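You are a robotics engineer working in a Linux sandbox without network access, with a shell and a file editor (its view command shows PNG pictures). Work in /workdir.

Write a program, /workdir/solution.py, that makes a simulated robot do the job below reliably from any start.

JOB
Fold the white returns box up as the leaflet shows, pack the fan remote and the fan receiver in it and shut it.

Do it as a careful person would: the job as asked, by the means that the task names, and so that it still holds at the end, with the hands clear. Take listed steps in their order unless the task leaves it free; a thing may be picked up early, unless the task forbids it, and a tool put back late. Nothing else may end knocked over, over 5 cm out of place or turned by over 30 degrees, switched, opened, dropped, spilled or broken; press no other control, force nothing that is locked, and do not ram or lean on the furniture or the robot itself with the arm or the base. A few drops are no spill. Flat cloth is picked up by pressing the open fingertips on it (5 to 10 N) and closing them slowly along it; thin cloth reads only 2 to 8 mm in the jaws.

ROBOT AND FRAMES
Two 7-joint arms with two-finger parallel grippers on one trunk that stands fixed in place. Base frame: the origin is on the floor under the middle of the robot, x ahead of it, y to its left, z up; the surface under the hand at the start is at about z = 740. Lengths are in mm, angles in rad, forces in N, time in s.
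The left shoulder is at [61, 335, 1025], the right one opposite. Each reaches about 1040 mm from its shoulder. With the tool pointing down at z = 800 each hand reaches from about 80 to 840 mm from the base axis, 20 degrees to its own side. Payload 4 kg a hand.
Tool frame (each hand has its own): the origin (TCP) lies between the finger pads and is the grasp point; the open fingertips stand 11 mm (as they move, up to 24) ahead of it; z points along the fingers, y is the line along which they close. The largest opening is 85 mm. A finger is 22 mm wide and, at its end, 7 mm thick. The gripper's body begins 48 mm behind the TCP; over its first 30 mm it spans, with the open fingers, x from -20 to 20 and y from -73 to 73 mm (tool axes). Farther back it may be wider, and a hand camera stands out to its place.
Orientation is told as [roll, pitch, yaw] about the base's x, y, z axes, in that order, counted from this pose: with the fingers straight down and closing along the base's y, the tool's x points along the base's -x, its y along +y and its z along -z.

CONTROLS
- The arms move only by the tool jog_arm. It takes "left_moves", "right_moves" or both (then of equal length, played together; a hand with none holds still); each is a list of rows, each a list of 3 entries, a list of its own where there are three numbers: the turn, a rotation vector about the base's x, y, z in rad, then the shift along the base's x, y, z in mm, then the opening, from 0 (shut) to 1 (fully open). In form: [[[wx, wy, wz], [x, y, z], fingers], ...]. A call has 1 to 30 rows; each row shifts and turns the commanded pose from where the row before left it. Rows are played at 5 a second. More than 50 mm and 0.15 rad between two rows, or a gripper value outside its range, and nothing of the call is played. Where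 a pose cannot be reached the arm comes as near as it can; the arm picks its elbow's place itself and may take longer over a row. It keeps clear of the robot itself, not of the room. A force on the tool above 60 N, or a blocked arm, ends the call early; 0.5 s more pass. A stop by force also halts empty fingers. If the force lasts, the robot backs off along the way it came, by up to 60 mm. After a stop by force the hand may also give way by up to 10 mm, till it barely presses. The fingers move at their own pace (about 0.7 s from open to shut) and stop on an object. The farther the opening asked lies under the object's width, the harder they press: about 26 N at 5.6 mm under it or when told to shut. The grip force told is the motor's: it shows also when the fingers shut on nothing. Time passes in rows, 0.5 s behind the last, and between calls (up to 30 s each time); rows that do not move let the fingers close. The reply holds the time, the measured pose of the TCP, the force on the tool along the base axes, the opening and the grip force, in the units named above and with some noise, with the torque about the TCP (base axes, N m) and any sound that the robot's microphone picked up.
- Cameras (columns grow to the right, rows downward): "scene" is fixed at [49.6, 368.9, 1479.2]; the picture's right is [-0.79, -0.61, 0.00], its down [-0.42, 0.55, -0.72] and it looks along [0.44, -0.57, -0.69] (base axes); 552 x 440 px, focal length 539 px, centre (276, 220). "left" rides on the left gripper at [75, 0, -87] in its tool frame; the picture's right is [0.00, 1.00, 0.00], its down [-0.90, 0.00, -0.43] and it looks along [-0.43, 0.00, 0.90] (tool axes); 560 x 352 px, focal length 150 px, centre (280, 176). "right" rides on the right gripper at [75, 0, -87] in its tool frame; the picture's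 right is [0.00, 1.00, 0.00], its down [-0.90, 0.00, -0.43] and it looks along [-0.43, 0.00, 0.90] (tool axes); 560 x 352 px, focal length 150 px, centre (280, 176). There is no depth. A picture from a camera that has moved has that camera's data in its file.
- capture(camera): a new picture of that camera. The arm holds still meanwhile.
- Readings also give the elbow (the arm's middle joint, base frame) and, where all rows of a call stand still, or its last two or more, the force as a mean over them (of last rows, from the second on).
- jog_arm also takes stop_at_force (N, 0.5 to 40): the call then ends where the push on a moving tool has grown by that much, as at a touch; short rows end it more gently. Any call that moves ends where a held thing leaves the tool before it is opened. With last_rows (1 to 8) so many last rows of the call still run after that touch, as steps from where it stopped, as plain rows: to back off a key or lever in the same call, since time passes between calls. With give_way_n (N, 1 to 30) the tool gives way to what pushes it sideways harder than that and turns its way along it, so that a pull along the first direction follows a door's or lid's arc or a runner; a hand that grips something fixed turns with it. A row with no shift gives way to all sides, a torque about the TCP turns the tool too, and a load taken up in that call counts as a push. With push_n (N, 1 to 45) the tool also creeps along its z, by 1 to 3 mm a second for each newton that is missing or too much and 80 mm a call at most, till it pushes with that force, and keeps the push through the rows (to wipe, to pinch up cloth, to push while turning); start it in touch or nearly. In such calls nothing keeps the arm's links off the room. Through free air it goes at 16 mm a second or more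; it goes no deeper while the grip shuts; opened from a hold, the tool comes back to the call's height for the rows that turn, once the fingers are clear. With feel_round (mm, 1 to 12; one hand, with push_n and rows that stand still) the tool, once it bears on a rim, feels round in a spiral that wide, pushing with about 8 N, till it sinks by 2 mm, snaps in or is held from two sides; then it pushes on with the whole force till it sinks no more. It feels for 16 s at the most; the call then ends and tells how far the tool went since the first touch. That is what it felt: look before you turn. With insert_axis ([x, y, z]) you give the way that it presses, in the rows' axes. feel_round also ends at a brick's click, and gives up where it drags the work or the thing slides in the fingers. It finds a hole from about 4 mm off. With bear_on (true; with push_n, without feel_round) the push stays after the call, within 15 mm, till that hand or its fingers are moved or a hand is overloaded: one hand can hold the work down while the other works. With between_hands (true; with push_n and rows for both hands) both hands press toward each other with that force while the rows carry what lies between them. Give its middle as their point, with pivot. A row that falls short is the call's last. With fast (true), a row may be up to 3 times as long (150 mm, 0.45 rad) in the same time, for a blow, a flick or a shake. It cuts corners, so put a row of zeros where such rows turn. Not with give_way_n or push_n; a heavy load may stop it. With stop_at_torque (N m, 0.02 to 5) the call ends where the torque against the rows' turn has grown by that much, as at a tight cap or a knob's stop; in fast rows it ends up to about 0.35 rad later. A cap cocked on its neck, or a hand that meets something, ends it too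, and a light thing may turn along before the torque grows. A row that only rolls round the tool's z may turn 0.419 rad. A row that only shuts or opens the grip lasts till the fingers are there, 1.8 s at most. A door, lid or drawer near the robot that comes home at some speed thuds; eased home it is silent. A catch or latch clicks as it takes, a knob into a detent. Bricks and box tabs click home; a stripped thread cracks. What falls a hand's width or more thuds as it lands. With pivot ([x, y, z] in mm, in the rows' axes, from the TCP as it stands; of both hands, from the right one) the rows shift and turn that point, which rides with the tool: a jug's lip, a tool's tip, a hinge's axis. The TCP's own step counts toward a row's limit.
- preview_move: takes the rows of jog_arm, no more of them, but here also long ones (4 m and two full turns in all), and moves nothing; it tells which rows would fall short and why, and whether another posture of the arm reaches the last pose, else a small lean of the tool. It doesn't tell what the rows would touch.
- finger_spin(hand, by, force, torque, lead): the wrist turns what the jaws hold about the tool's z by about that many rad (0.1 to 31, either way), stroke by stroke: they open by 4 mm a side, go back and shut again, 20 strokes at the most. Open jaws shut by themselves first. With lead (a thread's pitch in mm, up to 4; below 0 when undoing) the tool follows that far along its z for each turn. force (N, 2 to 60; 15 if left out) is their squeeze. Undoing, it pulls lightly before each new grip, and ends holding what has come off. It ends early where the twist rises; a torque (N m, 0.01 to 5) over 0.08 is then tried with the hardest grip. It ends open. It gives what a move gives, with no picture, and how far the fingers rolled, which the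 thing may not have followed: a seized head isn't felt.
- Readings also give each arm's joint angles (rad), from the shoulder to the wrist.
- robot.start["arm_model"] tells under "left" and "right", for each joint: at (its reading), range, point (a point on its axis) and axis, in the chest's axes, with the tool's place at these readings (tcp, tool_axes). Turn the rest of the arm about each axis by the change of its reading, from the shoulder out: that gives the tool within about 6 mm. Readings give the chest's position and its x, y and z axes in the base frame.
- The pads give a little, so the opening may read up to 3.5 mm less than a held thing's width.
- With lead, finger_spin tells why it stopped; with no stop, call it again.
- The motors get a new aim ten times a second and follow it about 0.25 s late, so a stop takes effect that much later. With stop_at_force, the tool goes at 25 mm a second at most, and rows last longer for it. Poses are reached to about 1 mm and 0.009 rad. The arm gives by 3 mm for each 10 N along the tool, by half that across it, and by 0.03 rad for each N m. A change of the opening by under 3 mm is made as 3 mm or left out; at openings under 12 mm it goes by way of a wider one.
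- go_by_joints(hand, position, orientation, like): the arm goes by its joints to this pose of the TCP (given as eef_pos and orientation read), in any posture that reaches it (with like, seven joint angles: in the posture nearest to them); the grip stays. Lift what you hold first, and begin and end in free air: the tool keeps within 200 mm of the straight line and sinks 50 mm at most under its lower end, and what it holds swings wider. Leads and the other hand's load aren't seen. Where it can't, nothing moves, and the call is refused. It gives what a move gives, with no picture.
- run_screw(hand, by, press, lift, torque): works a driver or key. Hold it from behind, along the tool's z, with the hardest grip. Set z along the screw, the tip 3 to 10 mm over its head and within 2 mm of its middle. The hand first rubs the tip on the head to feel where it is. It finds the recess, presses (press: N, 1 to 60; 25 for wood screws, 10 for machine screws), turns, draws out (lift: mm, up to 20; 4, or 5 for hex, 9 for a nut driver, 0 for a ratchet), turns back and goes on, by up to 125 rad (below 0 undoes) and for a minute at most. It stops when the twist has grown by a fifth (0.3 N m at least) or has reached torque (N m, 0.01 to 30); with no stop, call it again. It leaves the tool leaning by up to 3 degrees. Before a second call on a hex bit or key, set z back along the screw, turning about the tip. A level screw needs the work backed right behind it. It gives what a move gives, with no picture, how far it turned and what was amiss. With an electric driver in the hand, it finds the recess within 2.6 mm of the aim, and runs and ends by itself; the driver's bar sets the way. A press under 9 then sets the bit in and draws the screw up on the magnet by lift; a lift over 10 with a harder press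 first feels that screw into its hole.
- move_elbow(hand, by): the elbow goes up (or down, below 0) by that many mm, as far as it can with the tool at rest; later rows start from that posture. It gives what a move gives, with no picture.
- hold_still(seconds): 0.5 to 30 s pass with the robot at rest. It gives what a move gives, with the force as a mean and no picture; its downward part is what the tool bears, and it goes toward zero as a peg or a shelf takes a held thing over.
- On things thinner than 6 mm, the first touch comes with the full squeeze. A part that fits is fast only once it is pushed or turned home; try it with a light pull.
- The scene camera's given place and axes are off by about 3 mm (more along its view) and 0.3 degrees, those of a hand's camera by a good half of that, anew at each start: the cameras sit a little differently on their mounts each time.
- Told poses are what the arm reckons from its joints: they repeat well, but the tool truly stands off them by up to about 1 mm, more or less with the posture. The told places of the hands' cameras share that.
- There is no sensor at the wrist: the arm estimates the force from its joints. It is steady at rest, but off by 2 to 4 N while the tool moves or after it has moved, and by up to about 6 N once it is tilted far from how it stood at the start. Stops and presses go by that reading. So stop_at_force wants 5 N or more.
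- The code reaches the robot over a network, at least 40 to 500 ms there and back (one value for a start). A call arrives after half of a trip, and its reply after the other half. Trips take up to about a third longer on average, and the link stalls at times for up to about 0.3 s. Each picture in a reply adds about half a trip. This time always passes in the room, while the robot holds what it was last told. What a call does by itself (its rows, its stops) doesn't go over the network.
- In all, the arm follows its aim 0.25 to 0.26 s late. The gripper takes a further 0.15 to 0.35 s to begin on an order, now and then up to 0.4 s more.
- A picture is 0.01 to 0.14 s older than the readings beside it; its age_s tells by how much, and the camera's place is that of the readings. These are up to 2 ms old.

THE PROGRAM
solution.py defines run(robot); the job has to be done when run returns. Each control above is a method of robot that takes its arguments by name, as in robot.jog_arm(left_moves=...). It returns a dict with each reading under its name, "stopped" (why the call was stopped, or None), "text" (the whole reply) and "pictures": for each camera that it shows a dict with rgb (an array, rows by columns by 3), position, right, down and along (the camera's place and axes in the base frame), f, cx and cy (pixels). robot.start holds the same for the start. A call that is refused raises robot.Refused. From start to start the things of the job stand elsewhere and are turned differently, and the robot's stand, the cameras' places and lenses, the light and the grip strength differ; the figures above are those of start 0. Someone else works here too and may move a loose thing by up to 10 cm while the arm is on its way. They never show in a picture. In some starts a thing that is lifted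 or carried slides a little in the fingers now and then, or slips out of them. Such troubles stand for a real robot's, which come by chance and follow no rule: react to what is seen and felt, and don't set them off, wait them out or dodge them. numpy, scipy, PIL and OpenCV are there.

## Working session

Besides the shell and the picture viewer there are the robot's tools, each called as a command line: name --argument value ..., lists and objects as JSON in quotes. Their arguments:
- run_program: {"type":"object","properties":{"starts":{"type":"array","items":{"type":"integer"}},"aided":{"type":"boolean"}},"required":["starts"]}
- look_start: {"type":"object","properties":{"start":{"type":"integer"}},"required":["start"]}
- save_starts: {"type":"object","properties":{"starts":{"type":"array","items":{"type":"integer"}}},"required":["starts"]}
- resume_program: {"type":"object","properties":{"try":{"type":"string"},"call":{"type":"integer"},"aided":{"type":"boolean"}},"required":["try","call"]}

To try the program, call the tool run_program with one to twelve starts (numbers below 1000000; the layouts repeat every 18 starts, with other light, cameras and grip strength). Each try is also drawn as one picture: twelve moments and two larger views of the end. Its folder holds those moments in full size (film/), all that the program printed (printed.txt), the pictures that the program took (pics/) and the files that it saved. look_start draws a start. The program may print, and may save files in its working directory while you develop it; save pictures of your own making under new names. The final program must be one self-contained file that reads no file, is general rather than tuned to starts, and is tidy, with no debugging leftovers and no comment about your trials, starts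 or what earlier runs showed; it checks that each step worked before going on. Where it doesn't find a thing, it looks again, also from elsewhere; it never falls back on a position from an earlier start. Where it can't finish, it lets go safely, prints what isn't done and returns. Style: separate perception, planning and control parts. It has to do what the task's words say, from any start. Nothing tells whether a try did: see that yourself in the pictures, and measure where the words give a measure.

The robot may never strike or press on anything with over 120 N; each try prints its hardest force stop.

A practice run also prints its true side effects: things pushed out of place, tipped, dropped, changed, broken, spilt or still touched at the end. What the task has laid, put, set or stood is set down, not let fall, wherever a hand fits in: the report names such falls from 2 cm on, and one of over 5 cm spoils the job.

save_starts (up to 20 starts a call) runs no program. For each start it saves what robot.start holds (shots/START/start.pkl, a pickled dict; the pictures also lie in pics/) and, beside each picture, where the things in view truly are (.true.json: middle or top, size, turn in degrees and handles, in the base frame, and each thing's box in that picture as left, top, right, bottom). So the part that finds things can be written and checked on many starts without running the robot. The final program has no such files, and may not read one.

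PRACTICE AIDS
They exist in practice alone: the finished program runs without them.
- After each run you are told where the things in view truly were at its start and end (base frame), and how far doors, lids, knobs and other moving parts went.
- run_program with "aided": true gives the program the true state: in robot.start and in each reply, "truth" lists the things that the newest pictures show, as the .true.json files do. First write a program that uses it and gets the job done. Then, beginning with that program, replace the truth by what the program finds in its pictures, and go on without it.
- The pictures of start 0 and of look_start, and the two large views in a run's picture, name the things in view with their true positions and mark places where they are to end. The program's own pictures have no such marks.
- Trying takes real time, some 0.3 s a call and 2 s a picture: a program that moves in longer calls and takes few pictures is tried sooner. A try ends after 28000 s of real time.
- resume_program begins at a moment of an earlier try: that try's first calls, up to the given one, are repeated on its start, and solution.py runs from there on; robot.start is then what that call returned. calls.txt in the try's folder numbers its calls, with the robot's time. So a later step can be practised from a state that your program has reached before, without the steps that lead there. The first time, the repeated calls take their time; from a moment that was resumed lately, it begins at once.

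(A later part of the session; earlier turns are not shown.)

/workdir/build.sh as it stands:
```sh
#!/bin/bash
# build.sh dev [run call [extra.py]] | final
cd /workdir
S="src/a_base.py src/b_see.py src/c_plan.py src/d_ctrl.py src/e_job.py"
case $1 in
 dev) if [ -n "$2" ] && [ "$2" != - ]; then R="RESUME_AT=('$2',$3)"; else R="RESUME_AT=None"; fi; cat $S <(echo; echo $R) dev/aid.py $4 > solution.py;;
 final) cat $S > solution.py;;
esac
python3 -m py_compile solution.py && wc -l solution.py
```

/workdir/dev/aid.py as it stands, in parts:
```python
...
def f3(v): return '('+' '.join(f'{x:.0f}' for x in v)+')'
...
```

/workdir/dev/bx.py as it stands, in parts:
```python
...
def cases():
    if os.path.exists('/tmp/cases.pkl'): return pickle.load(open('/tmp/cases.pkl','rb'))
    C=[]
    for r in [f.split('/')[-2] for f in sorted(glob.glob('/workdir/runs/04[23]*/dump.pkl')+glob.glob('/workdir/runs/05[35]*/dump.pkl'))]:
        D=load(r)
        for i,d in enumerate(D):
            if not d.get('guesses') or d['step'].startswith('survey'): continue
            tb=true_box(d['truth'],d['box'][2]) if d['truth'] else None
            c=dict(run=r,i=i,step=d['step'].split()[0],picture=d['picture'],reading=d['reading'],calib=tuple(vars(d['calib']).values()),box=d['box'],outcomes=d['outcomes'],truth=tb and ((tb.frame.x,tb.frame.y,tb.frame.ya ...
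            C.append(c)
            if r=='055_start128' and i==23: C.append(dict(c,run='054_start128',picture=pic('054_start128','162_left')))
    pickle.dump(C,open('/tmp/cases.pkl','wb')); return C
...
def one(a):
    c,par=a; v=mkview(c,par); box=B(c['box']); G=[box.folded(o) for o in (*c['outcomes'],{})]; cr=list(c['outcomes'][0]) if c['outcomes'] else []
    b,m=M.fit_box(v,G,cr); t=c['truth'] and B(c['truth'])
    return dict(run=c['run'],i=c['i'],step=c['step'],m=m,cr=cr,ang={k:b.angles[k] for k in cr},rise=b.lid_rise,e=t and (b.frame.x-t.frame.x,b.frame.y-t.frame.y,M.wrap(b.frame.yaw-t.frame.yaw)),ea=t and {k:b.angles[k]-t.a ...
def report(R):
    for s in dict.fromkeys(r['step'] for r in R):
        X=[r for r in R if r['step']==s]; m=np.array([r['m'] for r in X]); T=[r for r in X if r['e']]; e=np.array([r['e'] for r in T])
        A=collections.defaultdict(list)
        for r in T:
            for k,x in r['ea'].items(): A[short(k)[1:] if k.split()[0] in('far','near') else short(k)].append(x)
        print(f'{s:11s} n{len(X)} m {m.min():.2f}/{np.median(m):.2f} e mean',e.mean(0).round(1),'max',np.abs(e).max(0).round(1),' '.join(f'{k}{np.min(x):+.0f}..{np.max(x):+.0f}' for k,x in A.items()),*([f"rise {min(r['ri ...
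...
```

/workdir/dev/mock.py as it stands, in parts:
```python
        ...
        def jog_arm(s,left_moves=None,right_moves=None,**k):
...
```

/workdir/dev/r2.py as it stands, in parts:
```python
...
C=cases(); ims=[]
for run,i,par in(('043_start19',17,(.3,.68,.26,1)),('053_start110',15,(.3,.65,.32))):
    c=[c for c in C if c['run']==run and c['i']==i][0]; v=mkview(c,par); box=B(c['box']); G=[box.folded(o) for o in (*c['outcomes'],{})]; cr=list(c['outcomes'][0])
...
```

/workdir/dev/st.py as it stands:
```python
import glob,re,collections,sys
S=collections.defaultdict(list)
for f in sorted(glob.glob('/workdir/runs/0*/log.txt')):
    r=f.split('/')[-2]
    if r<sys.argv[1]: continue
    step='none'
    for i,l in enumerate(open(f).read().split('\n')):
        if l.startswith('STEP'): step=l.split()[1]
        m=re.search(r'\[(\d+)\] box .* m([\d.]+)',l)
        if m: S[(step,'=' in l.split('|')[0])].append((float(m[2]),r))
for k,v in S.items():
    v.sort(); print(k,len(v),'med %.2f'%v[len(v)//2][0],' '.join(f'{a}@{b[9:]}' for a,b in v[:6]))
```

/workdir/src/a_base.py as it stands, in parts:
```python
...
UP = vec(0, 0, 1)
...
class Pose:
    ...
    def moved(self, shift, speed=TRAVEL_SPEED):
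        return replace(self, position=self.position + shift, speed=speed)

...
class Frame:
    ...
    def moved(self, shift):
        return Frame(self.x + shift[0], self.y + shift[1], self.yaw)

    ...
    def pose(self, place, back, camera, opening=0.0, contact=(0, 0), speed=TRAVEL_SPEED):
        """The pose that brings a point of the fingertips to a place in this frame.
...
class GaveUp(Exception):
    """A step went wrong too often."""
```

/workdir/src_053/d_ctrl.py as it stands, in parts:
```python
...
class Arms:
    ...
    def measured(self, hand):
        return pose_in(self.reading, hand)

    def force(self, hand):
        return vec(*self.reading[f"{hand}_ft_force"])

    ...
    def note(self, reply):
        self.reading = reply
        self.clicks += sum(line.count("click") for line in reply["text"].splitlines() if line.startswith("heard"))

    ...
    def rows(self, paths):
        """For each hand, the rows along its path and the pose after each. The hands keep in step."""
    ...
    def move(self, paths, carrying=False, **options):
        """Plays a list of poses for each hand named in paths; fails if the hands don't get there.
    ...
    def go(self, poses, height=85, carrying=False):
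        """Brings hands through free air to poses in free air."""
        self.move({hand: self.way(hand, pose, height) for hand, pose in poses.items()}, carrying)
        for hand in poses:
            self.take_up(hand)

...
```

```bash
cd /workdir && ./build.sh final; cp -r src src_056; grep -A16 "STEP lay_ready  try0" runs/056_start153/log.txt | cut -c1-220; echo; grep -A26 "STEP wing far try0" runs/056_start152/log.txt | cut -c1-170; python3 dev/st.py 056; for s in 128 144 145 147 148 149 150 151 152 153 154 155; do echo -n "$s: "; grep -h "slide_card" runs/056_start$s/log.txt | cut -c4-120 | tr '\n' '|'; echo; done
```

```text
1688 solution.py
STEP lay_ready  try0 #29 t55
   #30 t59 go 
   [8] box 369.8 -334.5 166.4 m0.81  | err -0.4 -0.3 0.2  (0.3s)
   #32 t64 go 
   STOP stopped in row 8 (right hand): the force on the tool passed its limit at 60 N (the reading
   FAIL stopped in row 8 (right hand): the force on the tool passed its limit at 60 N (the readings are from after the stop); the commanded pose is now the measured one
   #33 t66 slide_card 
  failed: stopped in row 8 (right hand): the force on the tool passed its limit at 60 N (the readings are from after the stop); the commanded pose is now the measured one
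  -> None
   #34 t68 lift 
   #35 t70 lift 
STEP lay_ready  try1 #35 t70
   #36 t72 go 
   [9] box 376.9 -326.7 167.0 m0.81  | err -0.8 -0.3 0.2  (0.4s)
   #38 t74 go 
   #39 t81 slide_card l:e(2 -5 9) F(-1 -7 18) r:e(2 -4 9) F(0 -10 18) 
   #40 t83 lift 

STEP wing far try0 #154 t338
   #155 t343 lift 
   #156 t345 go 
   [29] box 477.3 10.8 181.1 m0.82  | err -0.9 -0.6 0.1 FLAP-3 (0.5s)
   #158 t348 go BW=22
   #159 t350 pin_card l:e(-1 -1 15) F(-6 9 27) 
   #160 t352 go l:e(-1 -1 15) F(-6 9 26) 
   [30] box 476.9 9.4 181.3 m0.75  | err -1.3 -1.9 0.2 FLAP-3 (0.7s)
   #162 t356 go l:e(-1 -1 15) F(-6 9 27) 
   #163 t360 pry_up l:e(-5 -2 15) F(-9 8 26) 
   #164 t362 pry_up l:e(-0 -2 15) F(-5 7 24) 
   #165 t362 reach_under l:e(-0 -2 15) F(-5 7 24) 
   #166 t367 fold_over l:e(-0 -2 15) F(-5 7 24) 
   #168 t371 fold_over l:e(-0 -2 15) F(-5 7 24) 
   #169 t375 go l:e(-0 -2 15) F(-5 7 24) 
   [31] box 477.0 8.3 181.3 m0.74 FW=0 | err -1.8 -2.6 0.3 FLAP-3 (1.6s)
  -> False
STEP wing far try1 #170 t375
   #171 t380 go l:e(-0 -2 15) F(-5 6 24) 
   #172 t384 pry_up l:e(-4 -3 15) F(-9 8 26) r:e(9 -1 5) F(14 -3 4) FW=43
   #173 t386 pry_up l:e(0 -3 15) F(-5 7 25) FW=18
   #174 t387 reach_under l:e(0 -3 15) F(-5 7 25) 
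   #175 t391 fold_over l:e(0 -3 15) F(-5 7 25) r:e(1 1 3) F(1 -2 2) FW=161
   #177 t399 fold_over l:e(0 -3 15) F(-5 6 24) FW=95
   #178 t402 go l:e(0 -3 15) F(-5 6 24) 
   [32] box 478.9 7.6 180.4 m0.72 FW=93 | err -1.4 -2.0 0.1 FLAP-3 (1.7s)
  -> True
('survey', False) 12 med 0.94 0.88@153 0.88@154 0.9@147 0.92@151 0.93@145 0.93@152
('lay_ready', False) 37 med 0.87 0.76@154 0.78@145 0.81@153 0.81@153 0.82@144 0.82@153
('side', False) 24 med 0.88 0.82@153 0.82@154 0.82@154 0.83@145 0.83@152 0.83@153
('side', True) 24 med 0.90 0.83@145 0.85@152 0.85@153 0.86@153 0.86@154 0.86@154
('ear', True) 48 med 0.85 0.7@145 0.7@152 0.72@145 0.72@152 0.78@144 0.78@150
('ear', False) 24 med 0.83 0.72@152 0.75@145 0.75@150 0.76@145 0.76@152 0.77@153
('upright', True) 24 med 0.82 0.71@145 0.75@152 0.78@150 0.79@128 0.79@144 0.79@150
('front_wall', True) 12 med 0.83 0.68@150 0.75@128 0.76@153 0.77@144 0.77@145 0.8@154
('inner_wall', True) 12 med 0.86 0.76@128 0.82@145 0.83@150 0.83@154 0.85@144 0.85@153
('back_wall', False) 24 med 0.86 0.75@153 0.75@154 0.79@153 0.79@154 0.82@149 0.82@151
('back_wall', True) 12 med 0.81 0.71@153 0.78@145 0.78@154 0.79@150 0.8@148 0.8@151
('wing', False) 24 med 0.78 0.7@154 0.71@151 0.73@128 0.73@153 0.74@147 0.74@153
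('wing', True) 25 med 0.77 0.65@154 0.7@147 0.71@154 0.72@152 0.73@128 0.73@150
('flap', True) 12 med 0.77 0.7@154 0.73@151 0.74@128 0.74@152 0.75@147 0.76@153
('pack', True) 13 med 0.92 0.83@145 0.85@153 0.87@153 0.89@152 0.9@150 0.9@154
('pack', False) 24 med 0.92 0.84@145 0.86@145 0.88@153 0.88@153 0.89@152 0.9@147
('shut', True) 12 med 0.86 0.72@155 0.77@148 0.77@149 0.79@147 0.8@151 0.81@128
128: #33 t70 slide_card l:e(2 -5 9) F(1 -6 15) r:e(4 -4 9) F(-0 -8 19) |
144: #40 t100 slide_card l:e(2 -7 9) F(1 -6 18) r:e(3 -6 9) F(-2 -8 19) |#48 t118 slide_card l:e(6 -4 9) F(7 -3 15) r:e(-2 -3 9) F(-8 -6 25) |
145: #33 t69 slide_card l:e(3 -7 9) F(2 -8 18) r:e(2 -5 9) F(0 -6 22) |#41 t85 slide_card l:e(8 -0 10) F(10 -0 16) r:e(4 1 9) F(3 -1 21) |
147: #34 t74 slide_card l:e(4 -7 9) F(2 -8 20) r:e(2 -7 9) F(-1 -10 24) |#42 t87 slide_card l:e(2 -6 9) F(-1 -6 20) r:e(3 -5 9) F(-1 -10 24) |
148: #33 t69 slide_card l:e(3 -7 9) F(0 -11 20) r:e(2 -5 9) F(1 -11 27) |#41 t84 slide_card l:e(-0 -6 9) F(-8 -8 23) r:e(2 -7 9) F(-0 -13 25) |
149: #33 t70 slide_card l:e(2 -7 9) F(-2 -8 15) r:e(2 -5 9) F(-0 -9 20) |
150: #33 t66 slide_card l:e(3 -7 9) F(1 -8 17) r:e(4 -5 9) F(1 -10 21) |
151: #33 t82 slide_card l:e(1 -6 9) F(-1 -7 15) r:e(2 -4 9) F(-0 -7 19) |
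152: #33 t68 slide_card l:e(3 -6 9) F(0 -7 14) r:e(2 -5 9) F(0 -10 18) |#41 t82 slide_card l:e(7 2 9) F(7 2 15) r:e(-2 3 9) F(-8 4 18) |
153: #33 t66 slide_card |#39 t81 slide_card l:e(2 -5 9) F(-1 -7 18) r:e(2 -4 9) F(0 -10 18) |
154: #33 t63 slide_card l:e(3 -6 9) F(-2 -8 17) r:e(4 -5 9) F(-2 -10 19) |#41 t76 slide_card l:e(6 -4 9) F(5 -4 15) r:e(-3 -2 9) F(-11 -4 24) |
155: #33 t76 slide_card l:e(3 -8 9) F(-2 -8 20) r:e(4 -6 9) F(2 -11 21) |
```

```bash
cd /workdir && sed -n 29,36p runs/056_start153/calls.txt; cat > dev/x6.py <<'E'

def slide_card(arms, tracks):
    arms.go({hand: track[0].moved(UP * 30) for hand, track in tracks.items()}, height=150)
    print(arms.reading['text'][:1500])
    paths={hand: [track[0].moved(0, 50)] + [pose.moved(0, 100) for pose in track] for hand, track in tracks.items()}
    P=arms.rows(paths)
    for i in range(10): print(i+1,[ (h[0],f3(P[h][i][1].tip)) for h in P])
    print(arms.robot.preview_move(**{f'{h}_moves':[r for r,_ in P[h][:30]] for h in P})['text'][:600])
    try: arms.move(paths)
    finally: print(arms.reading['text'][:1500])
    raise GaveUp('end')
ATTEMPTS=1
E
./build.sh dev 056_start153 29 dev/x6.py
```

```text
29 55.1 s capture
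30 59.0 s jog_arm
31 59.1 s capture
32 64.1 s jog_arm
33 66.2 s jog_arm
34 68.1 s jog_arm
35 70.1 s jog_arm
36 71.5 s jog_arm
1826 solution.py
```

resume_program --try "056_start153" --call 29

```text
start 153: the program ran to its end; ended at 72 s after 9 calls; force stops 1, the hardest at 60 N; side effects: none; picture: runs/057_start153/film.png
truly, at the start (base frame, mm): white returns box middle [370.0, -334.0, 741.0], turned 166.0 degrees; fan remote middle [480.0, -44.0, 748.0], turned -92.0 degrees; white returns box inside top [370.0, -336.0, 743.0], turned 166.0 degrees; fan receiver middle [433.0, 189.0, 749.0], turned 129.0 degrees; white returns box left back ear middle [455.0, -461.0, 741.0], turned to 0.0 degrees (shut 90.0, open 0.0); white returns box left lid wing middle [421.0, -557.0, 741.0], turned to 0.0 degrees (shut 90.0, open 0.0); white returns box left side middle [480.0, -361.0, 741.0], turned to -0.0 degrees (shut 90.0, open 0.0); white returns box lid middle [322.0, -530.0, 741.0], turned to 0.0 degrees (shut 90.0, open 0.0); white returns box back wall middle [346.0, -435.0, 741.0], turned to -0.0 degrees (shut 90.0, open 0.0); white returns box inner wall middle [409.0, -176.0, 741.0], turned to -0.0 degrees (shut 90.0, open 0.0); box leaflet middle [739.0, -332.0, 873.0], turned -87.0 degrees; white returns box lid flap middle [300.0, -620.0, 741.0], turned to 0.0 degrees (shut 90.0, open 0.0); white returns box wall top middle [402.0, -205.0, 741.0], turned to -0.0 degrees (shut 90.0, open 0.0); white returns box left front ear middle [505.0, -262.0, 741.0], turned to -0.0 degrees (shut 90.0, open 0.0); white returns box front wall middle [395.0, -234.0, 741.0], turned to -0.0 degrees (shut 90.0, open 0.0); white returns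 box right front ear middle [285.0, -208.0, 741.0], turned to -0.0 degrees (shut 90.0, open 0.0)
truly, at the end (base frame, mm): white returns box middle [384.0, -321.0, 742.0], turned 168.0 degrees; fan remote middle [566.0, 279.0, 748.0], turned -90.0 degrees; white returns box inside top [383.0, -323.0, 743.0], turned 168.0 degrees; fan receiver middle [426.0, 279.0, 749.0], turned 90.0 degrees; white returns box front wall middle [405.0, -220.0, 741.0], turned to 0.0 degrees (shut 90.0, open 0.0); white returns box wall top middle [412.0, -191.0, 742.0], turned to 0.1 degrees (shut 90.0, open 0.0); white returns box lid middle [341.0, -518.0, 741.0], turned to 0.0 degrees (shut 90.0, open 0.0); white returns box inner wall middle [418.0, -162.0, 742.0], turned to -0.0 degrees (shut 90.0, open 0.0); white returns box back wall middle [362.0, -422.0, 742.0], turned to -0.0 degrees (shut 90.0, open 0.0); white returns box left front ear middle [516.0, -245.0, 742.0], turned to 0.0 degrees (shut 90.0, open 0.0); white returns box left lid wing middle [441.0, -543.0, 742.0], turned to 0.1 degrees (shut 90.0, open 0.0); white returns box right lid wing middle [241.0, -500.0, 742.0], turned to 0.1 degrees (shut 90.0, open 0.0); white returns box left back ear middle [473.0, -445.0, 742.0], turned to 0.0 degrees (shut 90.0, open 0.0); white returns box right front ear middle [295.0, -197.0, 742.0], turned to 0.0 degrees (shut 90.0, open 0.0); white returns box right back ear middle [252.0, -398.0, 742.0], turned to 0.0 degrees (shut 90.0, open 0.0); white returns box lid flap middle [322.0, -609.0, 742.0], turned to 0.0 degrees (shut 90.0, open 0.0)
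truly, parts that move: white returns box left back ear turns from 90 (shut) to 0 (open) degrees: 0 at the start, 0 to 0 on the way, 0 at the end; white returns box left lid wing turns from 90 (shut) to 0 (open) degrees: 0 at the start, 0 to 0.1 on the way, 0.1 at the end; white returns box left side turns from 90 (shut) to 0 (open) degrees: -0 at the start, -0 to -0 on the way, 0 at the end; white returns box lid turns from 90 (shut) to 0 (open) degrees: 0 at the start, 0 to 0 on the way, 0 at the end; white returns box back wall turns from 90 (shut) to 0 (open) degrees: -0 at the start, -0 to -0 on the way, -0 at the end; white returns box inner wall turns from 90 (shut) to 0 (open) degrees: -0 at the start, -0 to -0 on the way, -0 at the end; white returns box lid flap turns from 90 (shut) to 0 (open) degrees: 0 at the start, 0 to 0 on the way, 0 at the end; white returns box wall top turns from 90 (shut) to 0 (open) degrees: -0 at the start, -0 to 0.1 on the way, 0.1 at the end
n about the tool's z of: [4.887, -3.84]
chest position: [0.0, 0.2, 1024.7]
chest axes: [[1.0, 0.0, 0.0], [0.0, 1.0, 0.0], [0.0, 0.0, 1.0]]
1 [('l', '(409 -231 759)'), ('r', '(332 -489 756)')]
2 [('l', '(409 -231 751)'), ('r', '(332 -489 748)')]
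3 [('l', '(409 -231 744)'), ('r', '(332 -490 741)')]
4 [('l', '(409 -231 736)'), ('r', '(332 -490 733)')]
5 [('l', '(409 -231 736)'), ('r', '(332 -490 733)')]
6 [('l', '(416 -218 737)'), ('r', '(347 -479 733)')]
7 [('l', '(423 -204 737)'), ('r', '(362 -468 733)')]
8 [('l', '(429 -191 737)'), ('r', '(377 -457 733)')]
9 [('l', '(436 -178 737)'), ('r', '(393 -445 733)')]
10 [('l', '(443 -166 737)'), ('r', '(408 -434 733)')]
every row is in reach
time: 65.0
left_eef_pos: [420.3, -215.0, 766.7]
left_orientation: [0.007, -0.002, 3.142]
left_ft_force: [0.1, 0.6, 1.2]
left_ft_torque: [-0.2, 0.06, -0.06]
left_width: 0.0
left_gripper_force: 25.4
left_joint angles: [0.991, 1.086, 0.019, 0.962, -0.026, 1.089, -0.969]
left_elbow: [268.9, 21.8, 1221.2]
right_eef_pos: [353.1, -476.9, 766.8]
right_orientation: [0.007, -0.003, -3.138]
right_ft_force: [0.2, -0.6, 1.0]
right_ft_torque: [0.04, -0.01, 0.13]
right_width: 0.0
right_gripper_force: 22.9
right_joint angles: [-0.297, 0.588, 0.222, 2.255, -0.361, 0.328, 0.827]
right_elbow: [283.0, -404.1, 1374.0]
left joints allow a turn about the tool's z of: [4.538, -2.443]
right joints allow a turn about the tool's z of: [4.712, -3.84]
chest position: [0.0, 0.3, 1024.7]
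chest axes: [[1.0, 0.0001, 0.0], [-0.0001, 1.0, 0.0], [0.0, 0.0, 1.0]]
stops so far: 1, the hardest at 60 N
stopped in row 8 (right hand): the force on the tool passed its limit at 60 N (the readings are from after the stop); the commanded pose is now the measured one
  failed: stopped in row 8 (right hand): the force on the tool passed its limit at 60 N (t
retry lay_ready  0 # 34
Could not lay the blank ready: stopped in row 8 (right hand): the force on the tool passed its limit at 60 N (the readings are from after the stop); the commanded pose is now the measured one.
Not done: lay the blank ready; fold up the far side; fold up the near side; fold in the far back ear; fold in the near back ear; fold in the far front ear; fold in the near front ear; stand the far side upright; stand the near side upright; fold up the front wall; roll the inner wall over and lock it; fold up the back wall; fold in the far wing; fold in the near wing; fold in the flap; pack the fan receiver; pack the fan remote; shut the lid.
real 92 angles
```

```bash
cd /workdir && cat > dev/x6.py <<'E'

def slide_card(arms, tracks):
    arms.go({hand: track[0].moved(UP * 30) for hand, track in tracks.items()}, height=150)
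    paths={hand: [track[0].moved(0, 50)] + [pose.moved(0, 35) for pose in track] for hand, track in tracks.items()}
    P=arms.rows(paths)
    for a,b in [(0,5)]+[(i,i+2) for i in range(5,29,2)]:
        r=arms.robot.jog_arm(**{f'{h}_moves':[r for r,_ in P[h][a:b]] for h in P}); arms.note(r)
        print(b,f3(P['right'][b-1][1].tip),'e',f3(arms.measured('right').tip-P['right'][b-1][1].tip),'F',f3(arms.force('right')),np.round(r['right_joint angles'],2),np.round(r['right_orientation'],2),r['stopped'] and 'STOP')
        if r['stopped']: break
    raise GaveUp('end')
ATTEMPTS=1
E
./build.sh dev 056_start153 29 dev/x6.py
```

```text
1825 solution.py
```

resume_program --try "056_start153" --call 29

```text
start 153: the program ran to its end; ended at 81 s after 18 calls; force stops 0; side effects: none; picture: runs/058_start153/film.png
truly, at the start (base frame, mm): white returns box middle [370.0, -334.0, 741.0], turned 166.0 degrees; fan remote middle [480.0, -44.0, 748.0], turned -92.0 degrees; white returns box inside top [370.0, -336.0, 743.0], turned 166.0 degrees; fan receiver middle [433.0, 189.0, 749.0], turned 129.0 degrees; white returns box left back ear middle [455.0, -461.0, 741.0], turned to 0.0 degrees (shut 90.0, open 0.0); white returns box left lid wing middle [421.0, -557.0, 741.0], turned to 0.0 degrees (shut 90.0, open 0.0); white returns box left side middle [480.0, -361.0, 741.0], turned to -0.0 degrees (shut 90.0, open 0.0); white returns box lid middle [322.0, -530.0, 741.0], turned to 0.0 degrees (shut 90.0, open 0.0); white returns box back wall middle [346.0, -435.0, 741.0], turned to -0.0 degrees (shut 90.0, open 0.0); white returns box inner wall middle [409.0, -176.0, 741.0], turned to -0.0 degrees (shut 90.0, open 0.0); box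 leaflet middle [739.0, -332.0, 873.0], turned -87.0 degrees; white returns box lid flap middle [300.0, -620.0, 741.0], turned to 0.0 degrees (shut 90.0, open 0.0); white returns box wall top middle [402.0, -205.0, 741.0], turned to -0.0 degrees (shut 90.0, open 0.0); white returns box left front ear middle [505.0, -262.0, 741.0], turned to -0.0 degrees (shut 90.0, open 0.0); white returns box front wall middle [395.0, -234.0, 741.0], turned to -0.0 degrees (shut 90.0, open 0.0); white returns box right front ear middle [285.0, -208.0, 741.0], turned to -0.0 degrees (shut 90.0, open 0.0)
truly, at the end (base frame, mm): white returns box middle [449.0, -250.0, 742.0], turned 178.0 degrees; fan remote middle [566.0, 279.0, 748.0], turned -90.0 degrees; white returns box inside top [449.0, -251.0, 743.0], turned 178.0 degrees; fan receiver middle [426.0, 279.0, 749.0], turned 90.0 degrees; white returns box wall top middle [452.0, -116.0, 742.0], turned to 0.1 degrees (shut 90.0, open 0.0); white returns box front wall middle [452.0, -146.0, 742.0], turned to -0.0 degrees (shut 90.0, open 0.0); white returns box inner wall middle [453.0, -87.0, 742.0], turned to 0.0 degrees (shut 90.0, open 0.0); white returns box back wall middle [446.0, -353.0, 742.0], turned to -0.0 degrees (shut 90.0, open 0.0); white returns box lid middle [443.0, -451.0, 741.0], turned to 0.0 degrees (shut 90.0, open 0.0); white returns box left front ear middle [565.0, -150.0, 742.0], turned to 0.0 degrees (shut 90.0, open 0.0); white returns box left lid wing middle [546.0, -457.0, 742.0], turned to 0.1 degrees (shut 90.0, open 0.0); white returns box left back ear middle [559.0, -355.0, 742.0], turned to 0.0 degrees (shut 90.0, open 0.0); white returns box right front ear middle [339.0, -144.0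, 742.0], turned to 0.0 degrees (shut 90.0, open 0.0); white returns box right lid wing middle [341.0, -451.0, 742.0], turned to 0.2 degrees (shut 90.0, open 0.0); white returns box right back ear middle [333.0, -349.0, 742.0], turned to 0.0 degrees (shut 90.0, open 0.0); white returns box lid flap middle [441.0, -544.0, 742.0], turned to 0.0 degrees (shut 90.0, open 0.0)
truly, parts that move: white returns box left back ear turns from 90 (shut) to 0 (open) degrees: 0 at the start, 0 to 0 on the way, 0 at the end; white returns box left lid wing turns from 90 (shut) to 0 (open) degrees: 0 at the start, 0 to 0.1 on the way, 0.1 at the end; white returns box left side turns from 90 (shut) to 0 (open) degrees: -0 at the start, -0 to -0 on the way, 0 at the end; white returns box lid turns from 90 (shut) to 0 (open) degrees: 0 at the start, 0 to 0 on the way, 0 at the end; white returns box back wall turns from 90 (shut) to 0 (open) degrees: -0 at the start, -0 to -0 on the way, -0 at the end; white returns box inner wall turns from 90 (shut) to 0 (open) degrees: -0 at the start, -0 to -0 on the way, 0 at the end; white returns box lid flap turns from 90 (shut) to 0 (open) degrees: 0 at the start, 0 to 0 on the way, 0 at the end; white returns box wall top turns from 90 (shut) to 0 (open) degrees: -0 at the start, -0 to 0.1 on the way, 0.1 at the end
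5 (332 -490 733) e (1 0 9) F (-3 1 23) [-0.39  0.58  0.19  2.29 -0.36  0.3   0.9 ] [ 0.    0.   -3.14] None
7 (342 -482 733) e (-3 -2 9) F (-9 -7 24) [-0.35  0.58  0.21  2.28 -0.36  0.31  0.86] [ 0.01 -0.    3.14] None
9 (352 -475 733) e (-3 -3 9) F (-10 -6 25) [-0.31  0.59  0.22  2.26 -0.36  0.32  0.83] [ 0.01 -0.   -3.14] None
11 (362 -468 733) e (-2 -3 9) F (-10 -6 24) [-0.26  0.59  0.22  2.24 -0.36  0.34  0.8 ] [ 0.01 -0.   -3.14] None
13 (372 -460 733) e (-3 -3 9) F (-9 -6 22) [-0.23  0.6   0.23  2.22 -0.37  0.35  0.77] [ 0.01 -0.    3.14] None
15 (383 -453 733) e (-2 -3 9) F (-10 -6 23) [-0.19  0.61  0.24  2.2  -0.37  0.37  0.74] [ 0.   -0.   -3.14] None
17 (393 -445 733) e (-2 -2 9) F (-10 -7 22) [-0.15  0.62  0.25  2.18 -0.37  0.39  0.71] [ 0.   -0.    3.14] None
19 (403 -438 733) e (-2 -3 9) F (-10 -8 22) [-0.12  0.62  0.26  2.15 -0.37  0.41  0.68] [ 0.   -0.   -3.14] None
21 (413 -430 733) e (-2 -3 9) F (-8 -7 23) [-0.09  0.63  0.27  2.13 -0.37  0.42  0.65] [ 0.01 -0.    3.14] None
23 (423 -422 733) e (-1 -2 9) F (-9 -6 22) [-0.04  0.64  0.3   2.1  -0.4   0.45  0.64] [ 0.   -0.    3.14] None
25 (433 -415 733) e (-2 -3 9) F (-10 -6 22) [-0.01  0.65  0.3   2.08 -0.4   0.47  0.62] [ 0.   -0.    3.14] None
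27 (443 -407 733) e (-2 -3 9) F (-8 -8 22) [ 0.02  0.66  0.31  2.05 -0.4   0.48  0.59] [ 0.01 -0.    3.14] None
29 (453 -399 733) e (-1 -4 9) F (-10 -8 21) [ 0.04  0.68  0.32  2.02 -0.4   0.5   0.56] [ 0.01 -0.    3.14] None
retry lay_ready  0 # 45
Could not lay the blank ready: end.
Not done: lay the blank ready; fold up the far side; fold up the near side; fold in the far back ear; fold in the near back ear; fold in the far front ear; fold in the near front ear; stand the far side upright; stand the near side upright; fold up the front wall; roll the inner wall over and lock it; fold up the back wall; fold in the far wing; fold in the near wing; fold in the flap; pack the fan receiver; pack the fan remote; shut the lid.
real 220 angles
```

```bash
cd /workdir && grep -A8 "STEP lay_ready  try0" runs/051_start108/log.txt | cut -c1-160; sed -i 's/\[pose.moved(0, 100) for pose in track\]/[pose.moved(0, 60) for pose in track]/' src/d_ctrl.py; cat > dev/x6.py <<'E'

HOOK['end']=3
_run2=run
def run(robot):
    _run2(robot)
    print(''.join(l[:130] for l in open('log.txt') if 'slide' in l or 'box' in l))
E
./build.sh dev 056_start153 29 dev/x6.py
```

```text
STEP lay_ready  try0 #29 t53
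   #30 t57 go 
   [8] box 523.9 -220.7 139.6 m0.80  | err -1.2 0.3 0.3  (0.3s)
   track left ['(635 -90 733)', '(595 -51 733)', '(551 -18 733)', '(505 9 733)', '(458 28 733)', '(454 120 733)', '(451 213 733)']
   track right ['(359 -415 738)', '(385 -421 738)', '(415 -422 738)', '(446 -417 737)', '(479 -405 733)', '(481 -315 733)', '(483 -225 733)']
   #32 t61 go 
   #33 t67 slide_card l:e(2 -7 7) F(-0 -8 13) r:e(3 -5 9) F(-2 -8 18) 
   #34 t69 lift 
   joints [[0.175, 0.389, -0.159, 1.838, 0.08, 0.915, -0.37], [0.771, 0.515, 0.78, 1.77, -0.421, 1.026, 0.162]]
1820 solution.py
```

resume_program --try "056_start153" --call 29

```text
start 153: the program ran to its end; ended at 78 s after 9 calls; force stops 0; side effects: none; picture: runs/059_start153/film.png
truly, at the start (base frame, mm): white returns box middle [370.0, -334.0, 741.0], turned 166.0 degrees; fan remote middle [480.0, -44.0, 748.0], turned -92.0 degrees; white returns box inside top [370.0, -336.0, 743.0], turned 166.0 degrees; fan receiver middle [433.0, 189.0, 749.0], turned 129.0 degrees; white returns box left back ear middle [455.0, -461.0, 741.0], turned to 0.0 degrees (shut 90.0, open 0.0); white returns box left lid wing middle [421.0, -557.0, 741.0], turned to 0.0 degrees (shut 90.0, open 0.0); white returns box left side middle [480.0, -361.0, 741.0], turned to -0.0 degrees (shut 90.0, open 0.0); white returns box lid middle [322.0, -530.0, 741.0], turned to 0.0 degrees (shut 90.0, open 0.0); white returns box back wall middle [346.0, -435.0, 741.0], turned to -0.0 degrees (shut 90.0, open 0.0); white returns box inner wall middle [409.0, -176.0, 741.0], turned to -0.0 degrees (shut 90.0, open 0.0); box leaflet middle [739.0, -332.0, 873.0], turned -87.0 degrees; white returns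 box lid flap middle [300.0, -620.0, 741.0], turned to 0.0 degrees (shut 90.0, open 0.0); white returns box wall top middle [402.0, -205.0, 741.0], turned to -0.0 degrees (shut 90.0, open 0.0); white returns box left front ear middle [505.0, -262.0, 741.0], turned to -0.0 degrees (shut 90.0, open 0.0); white returns box front wall middle [395.0, -234.0, 741.0], turned to -0.0 degrees (shut 90.0, open 0.0); white returns box right front ear middle [285.0, -208.0, 741.0], turned to -0.0 degrees (shut 90.0, open 0.0)
truly, at the end (base frame, mm): white returns box middle [456.0, 9.0, 742.0], turned 179.0 degrees; fan remote middle [566.0, 279.0, 748.0], turned -90.0 degrees; white returns box inside top [456.0, 7.0, 743.0], turned 179.0 degrees; fan receiver middle [426.0, 279.0, 749.0], turned 90.0 degrees; white returns box inner wall middle [460.0, 171.0, 742.0], turned to 0.0 degrees (shut 90.0, open 0.0); white returns box wall top middle [459.0, 142.0, 742.0], turned to -0.0 degrees (shut 90.0, open 0.0); white returns box front wall middle [458.0, 112.0, 742.0], turned to -0.0 degrees (shut 90.0, open 0.0); white returns box back wall middle [454.0, -94.0, 742.0], turned to -0.0 degrees (shut 90.0, open 0.0); white returns box right front ear middle [345.0, 114.0, 742.0], turned to 0.0 degrees (shut 90.0, open 0.0); white returns box right back ear middle [341.0, -91.0, 742.0], turned to 0.0 degrees (shut 90.0, open 0.0); white returns box left front ear middle [571.0, 109.0, 742.0], turned to 0.0 degrees (shut 90.0, open 0.0); white returns box lid middle [452.0, -192.0, 741.0], turned to 0.0 degrees (shut 90.0, open 0.0); white returns box right lid wing middle [350.0, -194.0, 742.0], turned to 0.1 degrees (shut 90.0, open 0.0); white returns box right side middle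 [343.0, 11.0, 742.0], turned to 0.0 degrees (shut 90.0, open 0.0); white returns box left back ear middle [567.0, -96.0, 742.0], turned to 0.0 degrees (shut 90.0, open 0.0); white returns box left lid wing middle [554.0, -198.0, 742.0], turned to 0.1 degrees (shut 90.0, open 0.0)
truly, parts that move: white returns box left back ear turns from 90 (shut) to 0 (open) degrees: 0 at the start, 0 to 0 on the way, 0 at the end; white returns box left lid wing turns from 90 (shut) to 0 (open) degrees: 0 at the start, 0 to 0.1 on the way, 0.1 at the end; white returns box left side turns from 90 (shut) to 0 (open) degrees: -0 at the start, -0 to -0 on the way, 0 at the end; white returns box lid turns from 90 (shut) to 0 (open) degrees: 0 at the start, 0 to 0.1 on the way, 0 at the end; white returns box back wall turns from 90 (shut) to 0 (open) degrees: -0 at the start, -0 to -0 on the way, -0 at the end; white returns box inner wall turns from 90 (shut) to 0 (open) degrees: -0 at the start, -0 to 0.1 on the way, 0 at the end; white returns box lid flap turns from 90 (shut) to 0 (open) degrees: 0 at the start, 0 to 0 on the way, 0 at the end; white returns box wall top turns from 90 (shut) to 0 (open) degrees: -0 at the start, -0.1 to -0 on the way, -0 at the end
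The box is folded, packed and shut.
real 178 angles 
   [0] box 369.7 -334.4 166.4 m0.83  (0.3s)
   #34 t73 slide_card l:e(3 -6 9) F(-0 -7 14) r:e(5 -4 9) F(0 -10 20) 
   [1] box 455.6 8.0 179.0 m0.82  (0.9s)
```

```bash
cd /workdir && ./build.sh final
cd dev && cat > r8.py <<'E'
from bx import *
C=cases()
# natural chroma grain of each start
G={}
for f in glob.glob('/workdir/runs/05[0346]*/pics/00[34]_*.png'):
    rgb=np.float32(Image.open(f).convert('RGB'))[60:200,150:410]; d=rgb[...,0]-rgb[...,2]
    G[f[14:]]=(np.median(np.abs(d-cv2.blur(d,(5,5))))*1.48,np.median(rgb.mean(2)))
g=np.array(list(G.values())); print(len(g),'chroma grain',np.percentile(g[:,0],[0,50,90,100]).round(1),'light',np.percentile(g[:,1],[0,50,100]).round())
S=[c for c in C if c['run'] in('055_start128','043_start19') and c['outcomes']]
def f(a):
    c,s,k=a; rng=np.random.default_rng(0); p=dict(c['picture']); p['rgb']=np.uint8(np.clip(p['rgb']+cv2.GaussianBlur(rng.normal(0,s,p['rgb'].shape),(0,0),.5)*1.55,0,255))
    return one((dict(c,picture=p),None))
for s in(3,6):
    with Pool(2) as p: R=p.map(f,[(c,s,0) for c in S],1)
    print('extra grain',s); report(R)
E
export OMP_NUM_THREADS=1 OPENBLAS_NUM_THREADS=1; python3 r8.py
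```

```text
1688 solution.py
92 chroma grain [0.7 1.1 1.5 1.8] light [115. 158. 224.]
extra grain 3
side        n4 m 0.81/0.92 e mean [ 0.6 -1.7  0.1] max [1.2 2.  0.1] S-1..-0
ear         n8 m 0.70/0.78 e mean [ 0.5 -0.   0.2] max [1.2 2.1 0.4] BE-0..+1 S-1..+3 FE-2..-0
upright     n4 m 0.73/0.77 e mean [0.5 1.7 0.2] max [1.3 2.3 0.4] S-1..+0
front_wall  n2 m 0.67/0.71 e mean [ 0.4  2.7 -0. ] max [0.8 3.8 0.1] FRONT+3..+4 IW-4..-2
inner_wall  n2 m 0.76/0.77 e mean [ 1.7  1.9 -0. ] max [1.7 2.1 0.1] FRONT+2..+3 WT-69..-64 IW-0..+2 S-3..+2
back_wall   n2 m 0.83/0.83 e mean [ 0.2 -3.6 -0. ] max [1.2 4.1 0.2] BW+1..+2 FLAP+4..+4
wing        n4 m 0.72/0.76 e mean [-0.5 -3.3  0.1] max [1.5 4.2 0.2] W-3..-1
flap        n2 m 0.66/0.68 e mean [-0.4 -2.1  0.1] max [1.2 3.4 0.1] FLAP-2..+1
pack        n2 m 0.84/0.88 e mean [ 0.3  1.  -0.1] max [0.4 1.8 0.1] BW+1..+1
shut        n2 m 0.77/0.81 e mean [-1.6  0.6  0. ] max [1.6 0.8 0.2] BW+1..+2 LID-2..+2 FLAP+0..+52 rise -2..1 flap>=88
extra grain 6
side        n4 m 0.76/0.84 e mean [ 0.8 -1.9  0. ] max [1.3 2.3 0.1] S-1..-0
ear         n8 m 0.57/0.65 e mean [ 0.6 -0.1  0.2] max [1.7 2.3 0.4] BE+0..+3 S-2..+51 FE-2..+0
upright     n4 m 0.60/0.61 e mean [0.6 1.8 0.2] max [1.4 2.5 0.4] S-1..-0
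front_wall  n2 m 0.43/0.49 e mean [0.4 2.7 0. ] max [0.7 3.8 0. ] FRONT+2..+19 IW-33..-1
inner_wall  n2 m 0.56/0.58 e mean [ 1.   2.3 -0. ] max [1.1 2.6 0.1] FRONT+2..+2 WT-80..-46 IW-47..+2 S-3..+1
back_wall   n2 m 0.71/0.71 e mean [ 0.4 -3.9 -0. ] max [1.2 4.1 0.1] BW+2..+2 FLAP+3..+4
wing        n4 m 0.66/0.67 e mean [-0.1 -3.5 -0. ] max [0.9 4.1 0.2] W-3..-2
flap        n2 m 0.53/0.54 e mean [ 0.  -3.5 -0.1] max [0.8 3.6 0.1] FLAP+1..+3
pack        n2 m 0.70/0.72 e mean [ 0.3  1.2 -0.1] max [0.4 2.  0.1] BW+1..+2
shut        n2 m 0.69/0.70 e mean [-1.5  1.4  0.1] max [1.6 1.5 0.2] BW-1..+1 LID+0..+1 FLAP+28..+87 rise -1..1 flap>=115
```

```bash
cd /workdir && ./build.sh final && cp solution.py final_060.py && rm -rf src_060 && cp -r src src_060 && md5sum solution.py && diff final_053.py solution.py; awk 'length>120' solution.py | wc -l
```

```text
1688 solution.py
4e1f2baec4c80c08a72050725d96ae88  solution.py
219a220,222
>     def at(self, frame):
>         return replace(self, frame=frame)
> 
307c310,311
< FAIR_MATCH, GOOD_MATCH = 0.36, 0.45
---
> SHADE_WARMTH = 0.3
> FAIR_MATCH, GOOD_MATCH, SURE_MATCH = 0.36, 0.45, 0.62
341c345,348
<     """A picture of a hand's camera, with maps from 0 to 1 of what each pixel looks like."""
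---
>     """A picture of a hand's camera, with maps from 0 to 1 of what each pixel looks like.
> 
>     Card is told from the bench by being less warm in colour. In the shade both look warmer.
>     """
354c361,362
<         thin_lines = 1 - light / (cv2.morphologyEx(light, cv2.MORPH_CLOSE, disc(7)) + 1)
---
>         shade = ramp(self.brightness, 0.95, 0.45)
>         brown_lines = cv2.morphologyEx(self.warmth, cv2.MORPH_TOPHAT, disc(7))
358c366,367
<         self.card = self.not_wood * ramp(thin_lines, 0.5, 0.12) * ramp(self.brightness, 0.2, 0.35)
---
>         pale = ramp(self.warmth - SHADE_WARMTH * shade, 0.65, 0.32)
>         self.card = pale * ramp(brown_lines, 0.25, 0.08) * ramp(self.brightness, 0.2, 0.35)
565c574
<             return replace(box, frame=Frame(*values[:3])).folded(dict(zip(names, values[3:])))
---
>             return box.at(Frame(*values[:3])).folded(dict(zip(names, values[3:])))
580,585c589,602
< def search_box(views, shape):
<     """A box that is folded like shape, at the place on the whole bench where it fits best."""
<     step = 5
<     votes, outlines = bench_map(views, "card", HALF_CARD, step), replace(shape, frame=ROOM).outlines()
<     frame = search(lambda yaw: outline_contrast(votes, stencil(outlines, yaw, step, 72)), range(0, 360, 5), step)
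<     return replace(shape, frame=frame)
---
> def search_box(views, box, yaws):
>     """The box at the place on the whole bench where its outline fits best.
> 
>     Panels that stand up are drawn as they hide the bench from the first view, at the box's old place.
>     """
>     step, eye = 5, views[0].position
>     votes, origin = bench_map(views, "card", HALF_CARD, step), box.frame.point((0, 0, HALF_CARD))
> 
>     def scores(yaw):
>         sights = [outline - eye for outline in box.at(replace(box.frame, yaw=yaw)).outlines()]
>         shadows = [eye - origin + sight * (origin - eye)[2] / np.minimum(sight[:, 2:], -20) for sight in sights]
>         return outline_contrast(votes, stencil(shadows, 0, step, 100))
> 
>     return box.at(search(scores, yaws, step))
590c607
<     rough = search_box(views, Box(ROOM))
---
>     rough = search_box(views, Box(ROOM), range(0, 360, 5))
592c609
<     return box if match > FAIR_MATCH else None
---
>     return box if match > GOOD_MATCH else None
598,601c615,621
<     if match < GOOD_MATCH:
<         frame = search_box([view], guesses[0]).frame
<         box, match = fit_box(view, [box, *(replace(guess, frame=frame) for guess in guesses)], creases)
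<     return box if match > FAIR_MATCH else None
---
>     if match < SURE_MATCH:
>         rough, yaws = guesses[0], guesses[0].frame.yaw + np.arange(-70, 71, 5)
>         for _ in range(3):
>             rough = search_box([view], rough, yaws)
>         rival = fit_box(view, [guess.at(rough.frame) for guess in guesses], creases)
>         box, match = max((box, match), rival, key=lambda fit: fit[1])
>     return box if match > GOOD_MATCH else None
1051c1071
<     arms.move({hand: [track[0].moved(0, 50)] + [pose.moved(0, 100) for pose in track]
---
>     arms.move({hand: [track[0].moved(0, 50)] + [pose.moved(0, 60) for pose in track]
1536c1556
<         self.scene.box = replace(self.scene.box, frame=self.work)
---
>         self.scene.box = self.scene.box.at(self.work)
1580,1581c1600,1601
<         stands = self.angles["front wall"] > 80
<         if stands:
---
>         signs = [self.arms.clicks >= TABS, self.angles["front wall"] > 80]
>         if any(signs):
1583c1603
<         return stands and (self.arms.clicks >= TABS or attempt > 0)
---
>         return any(signs) if attempt else all(signs)
1598c1618
<         return self.angles[name] > 85
---
>         return self.angles[name] > 83
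0
```

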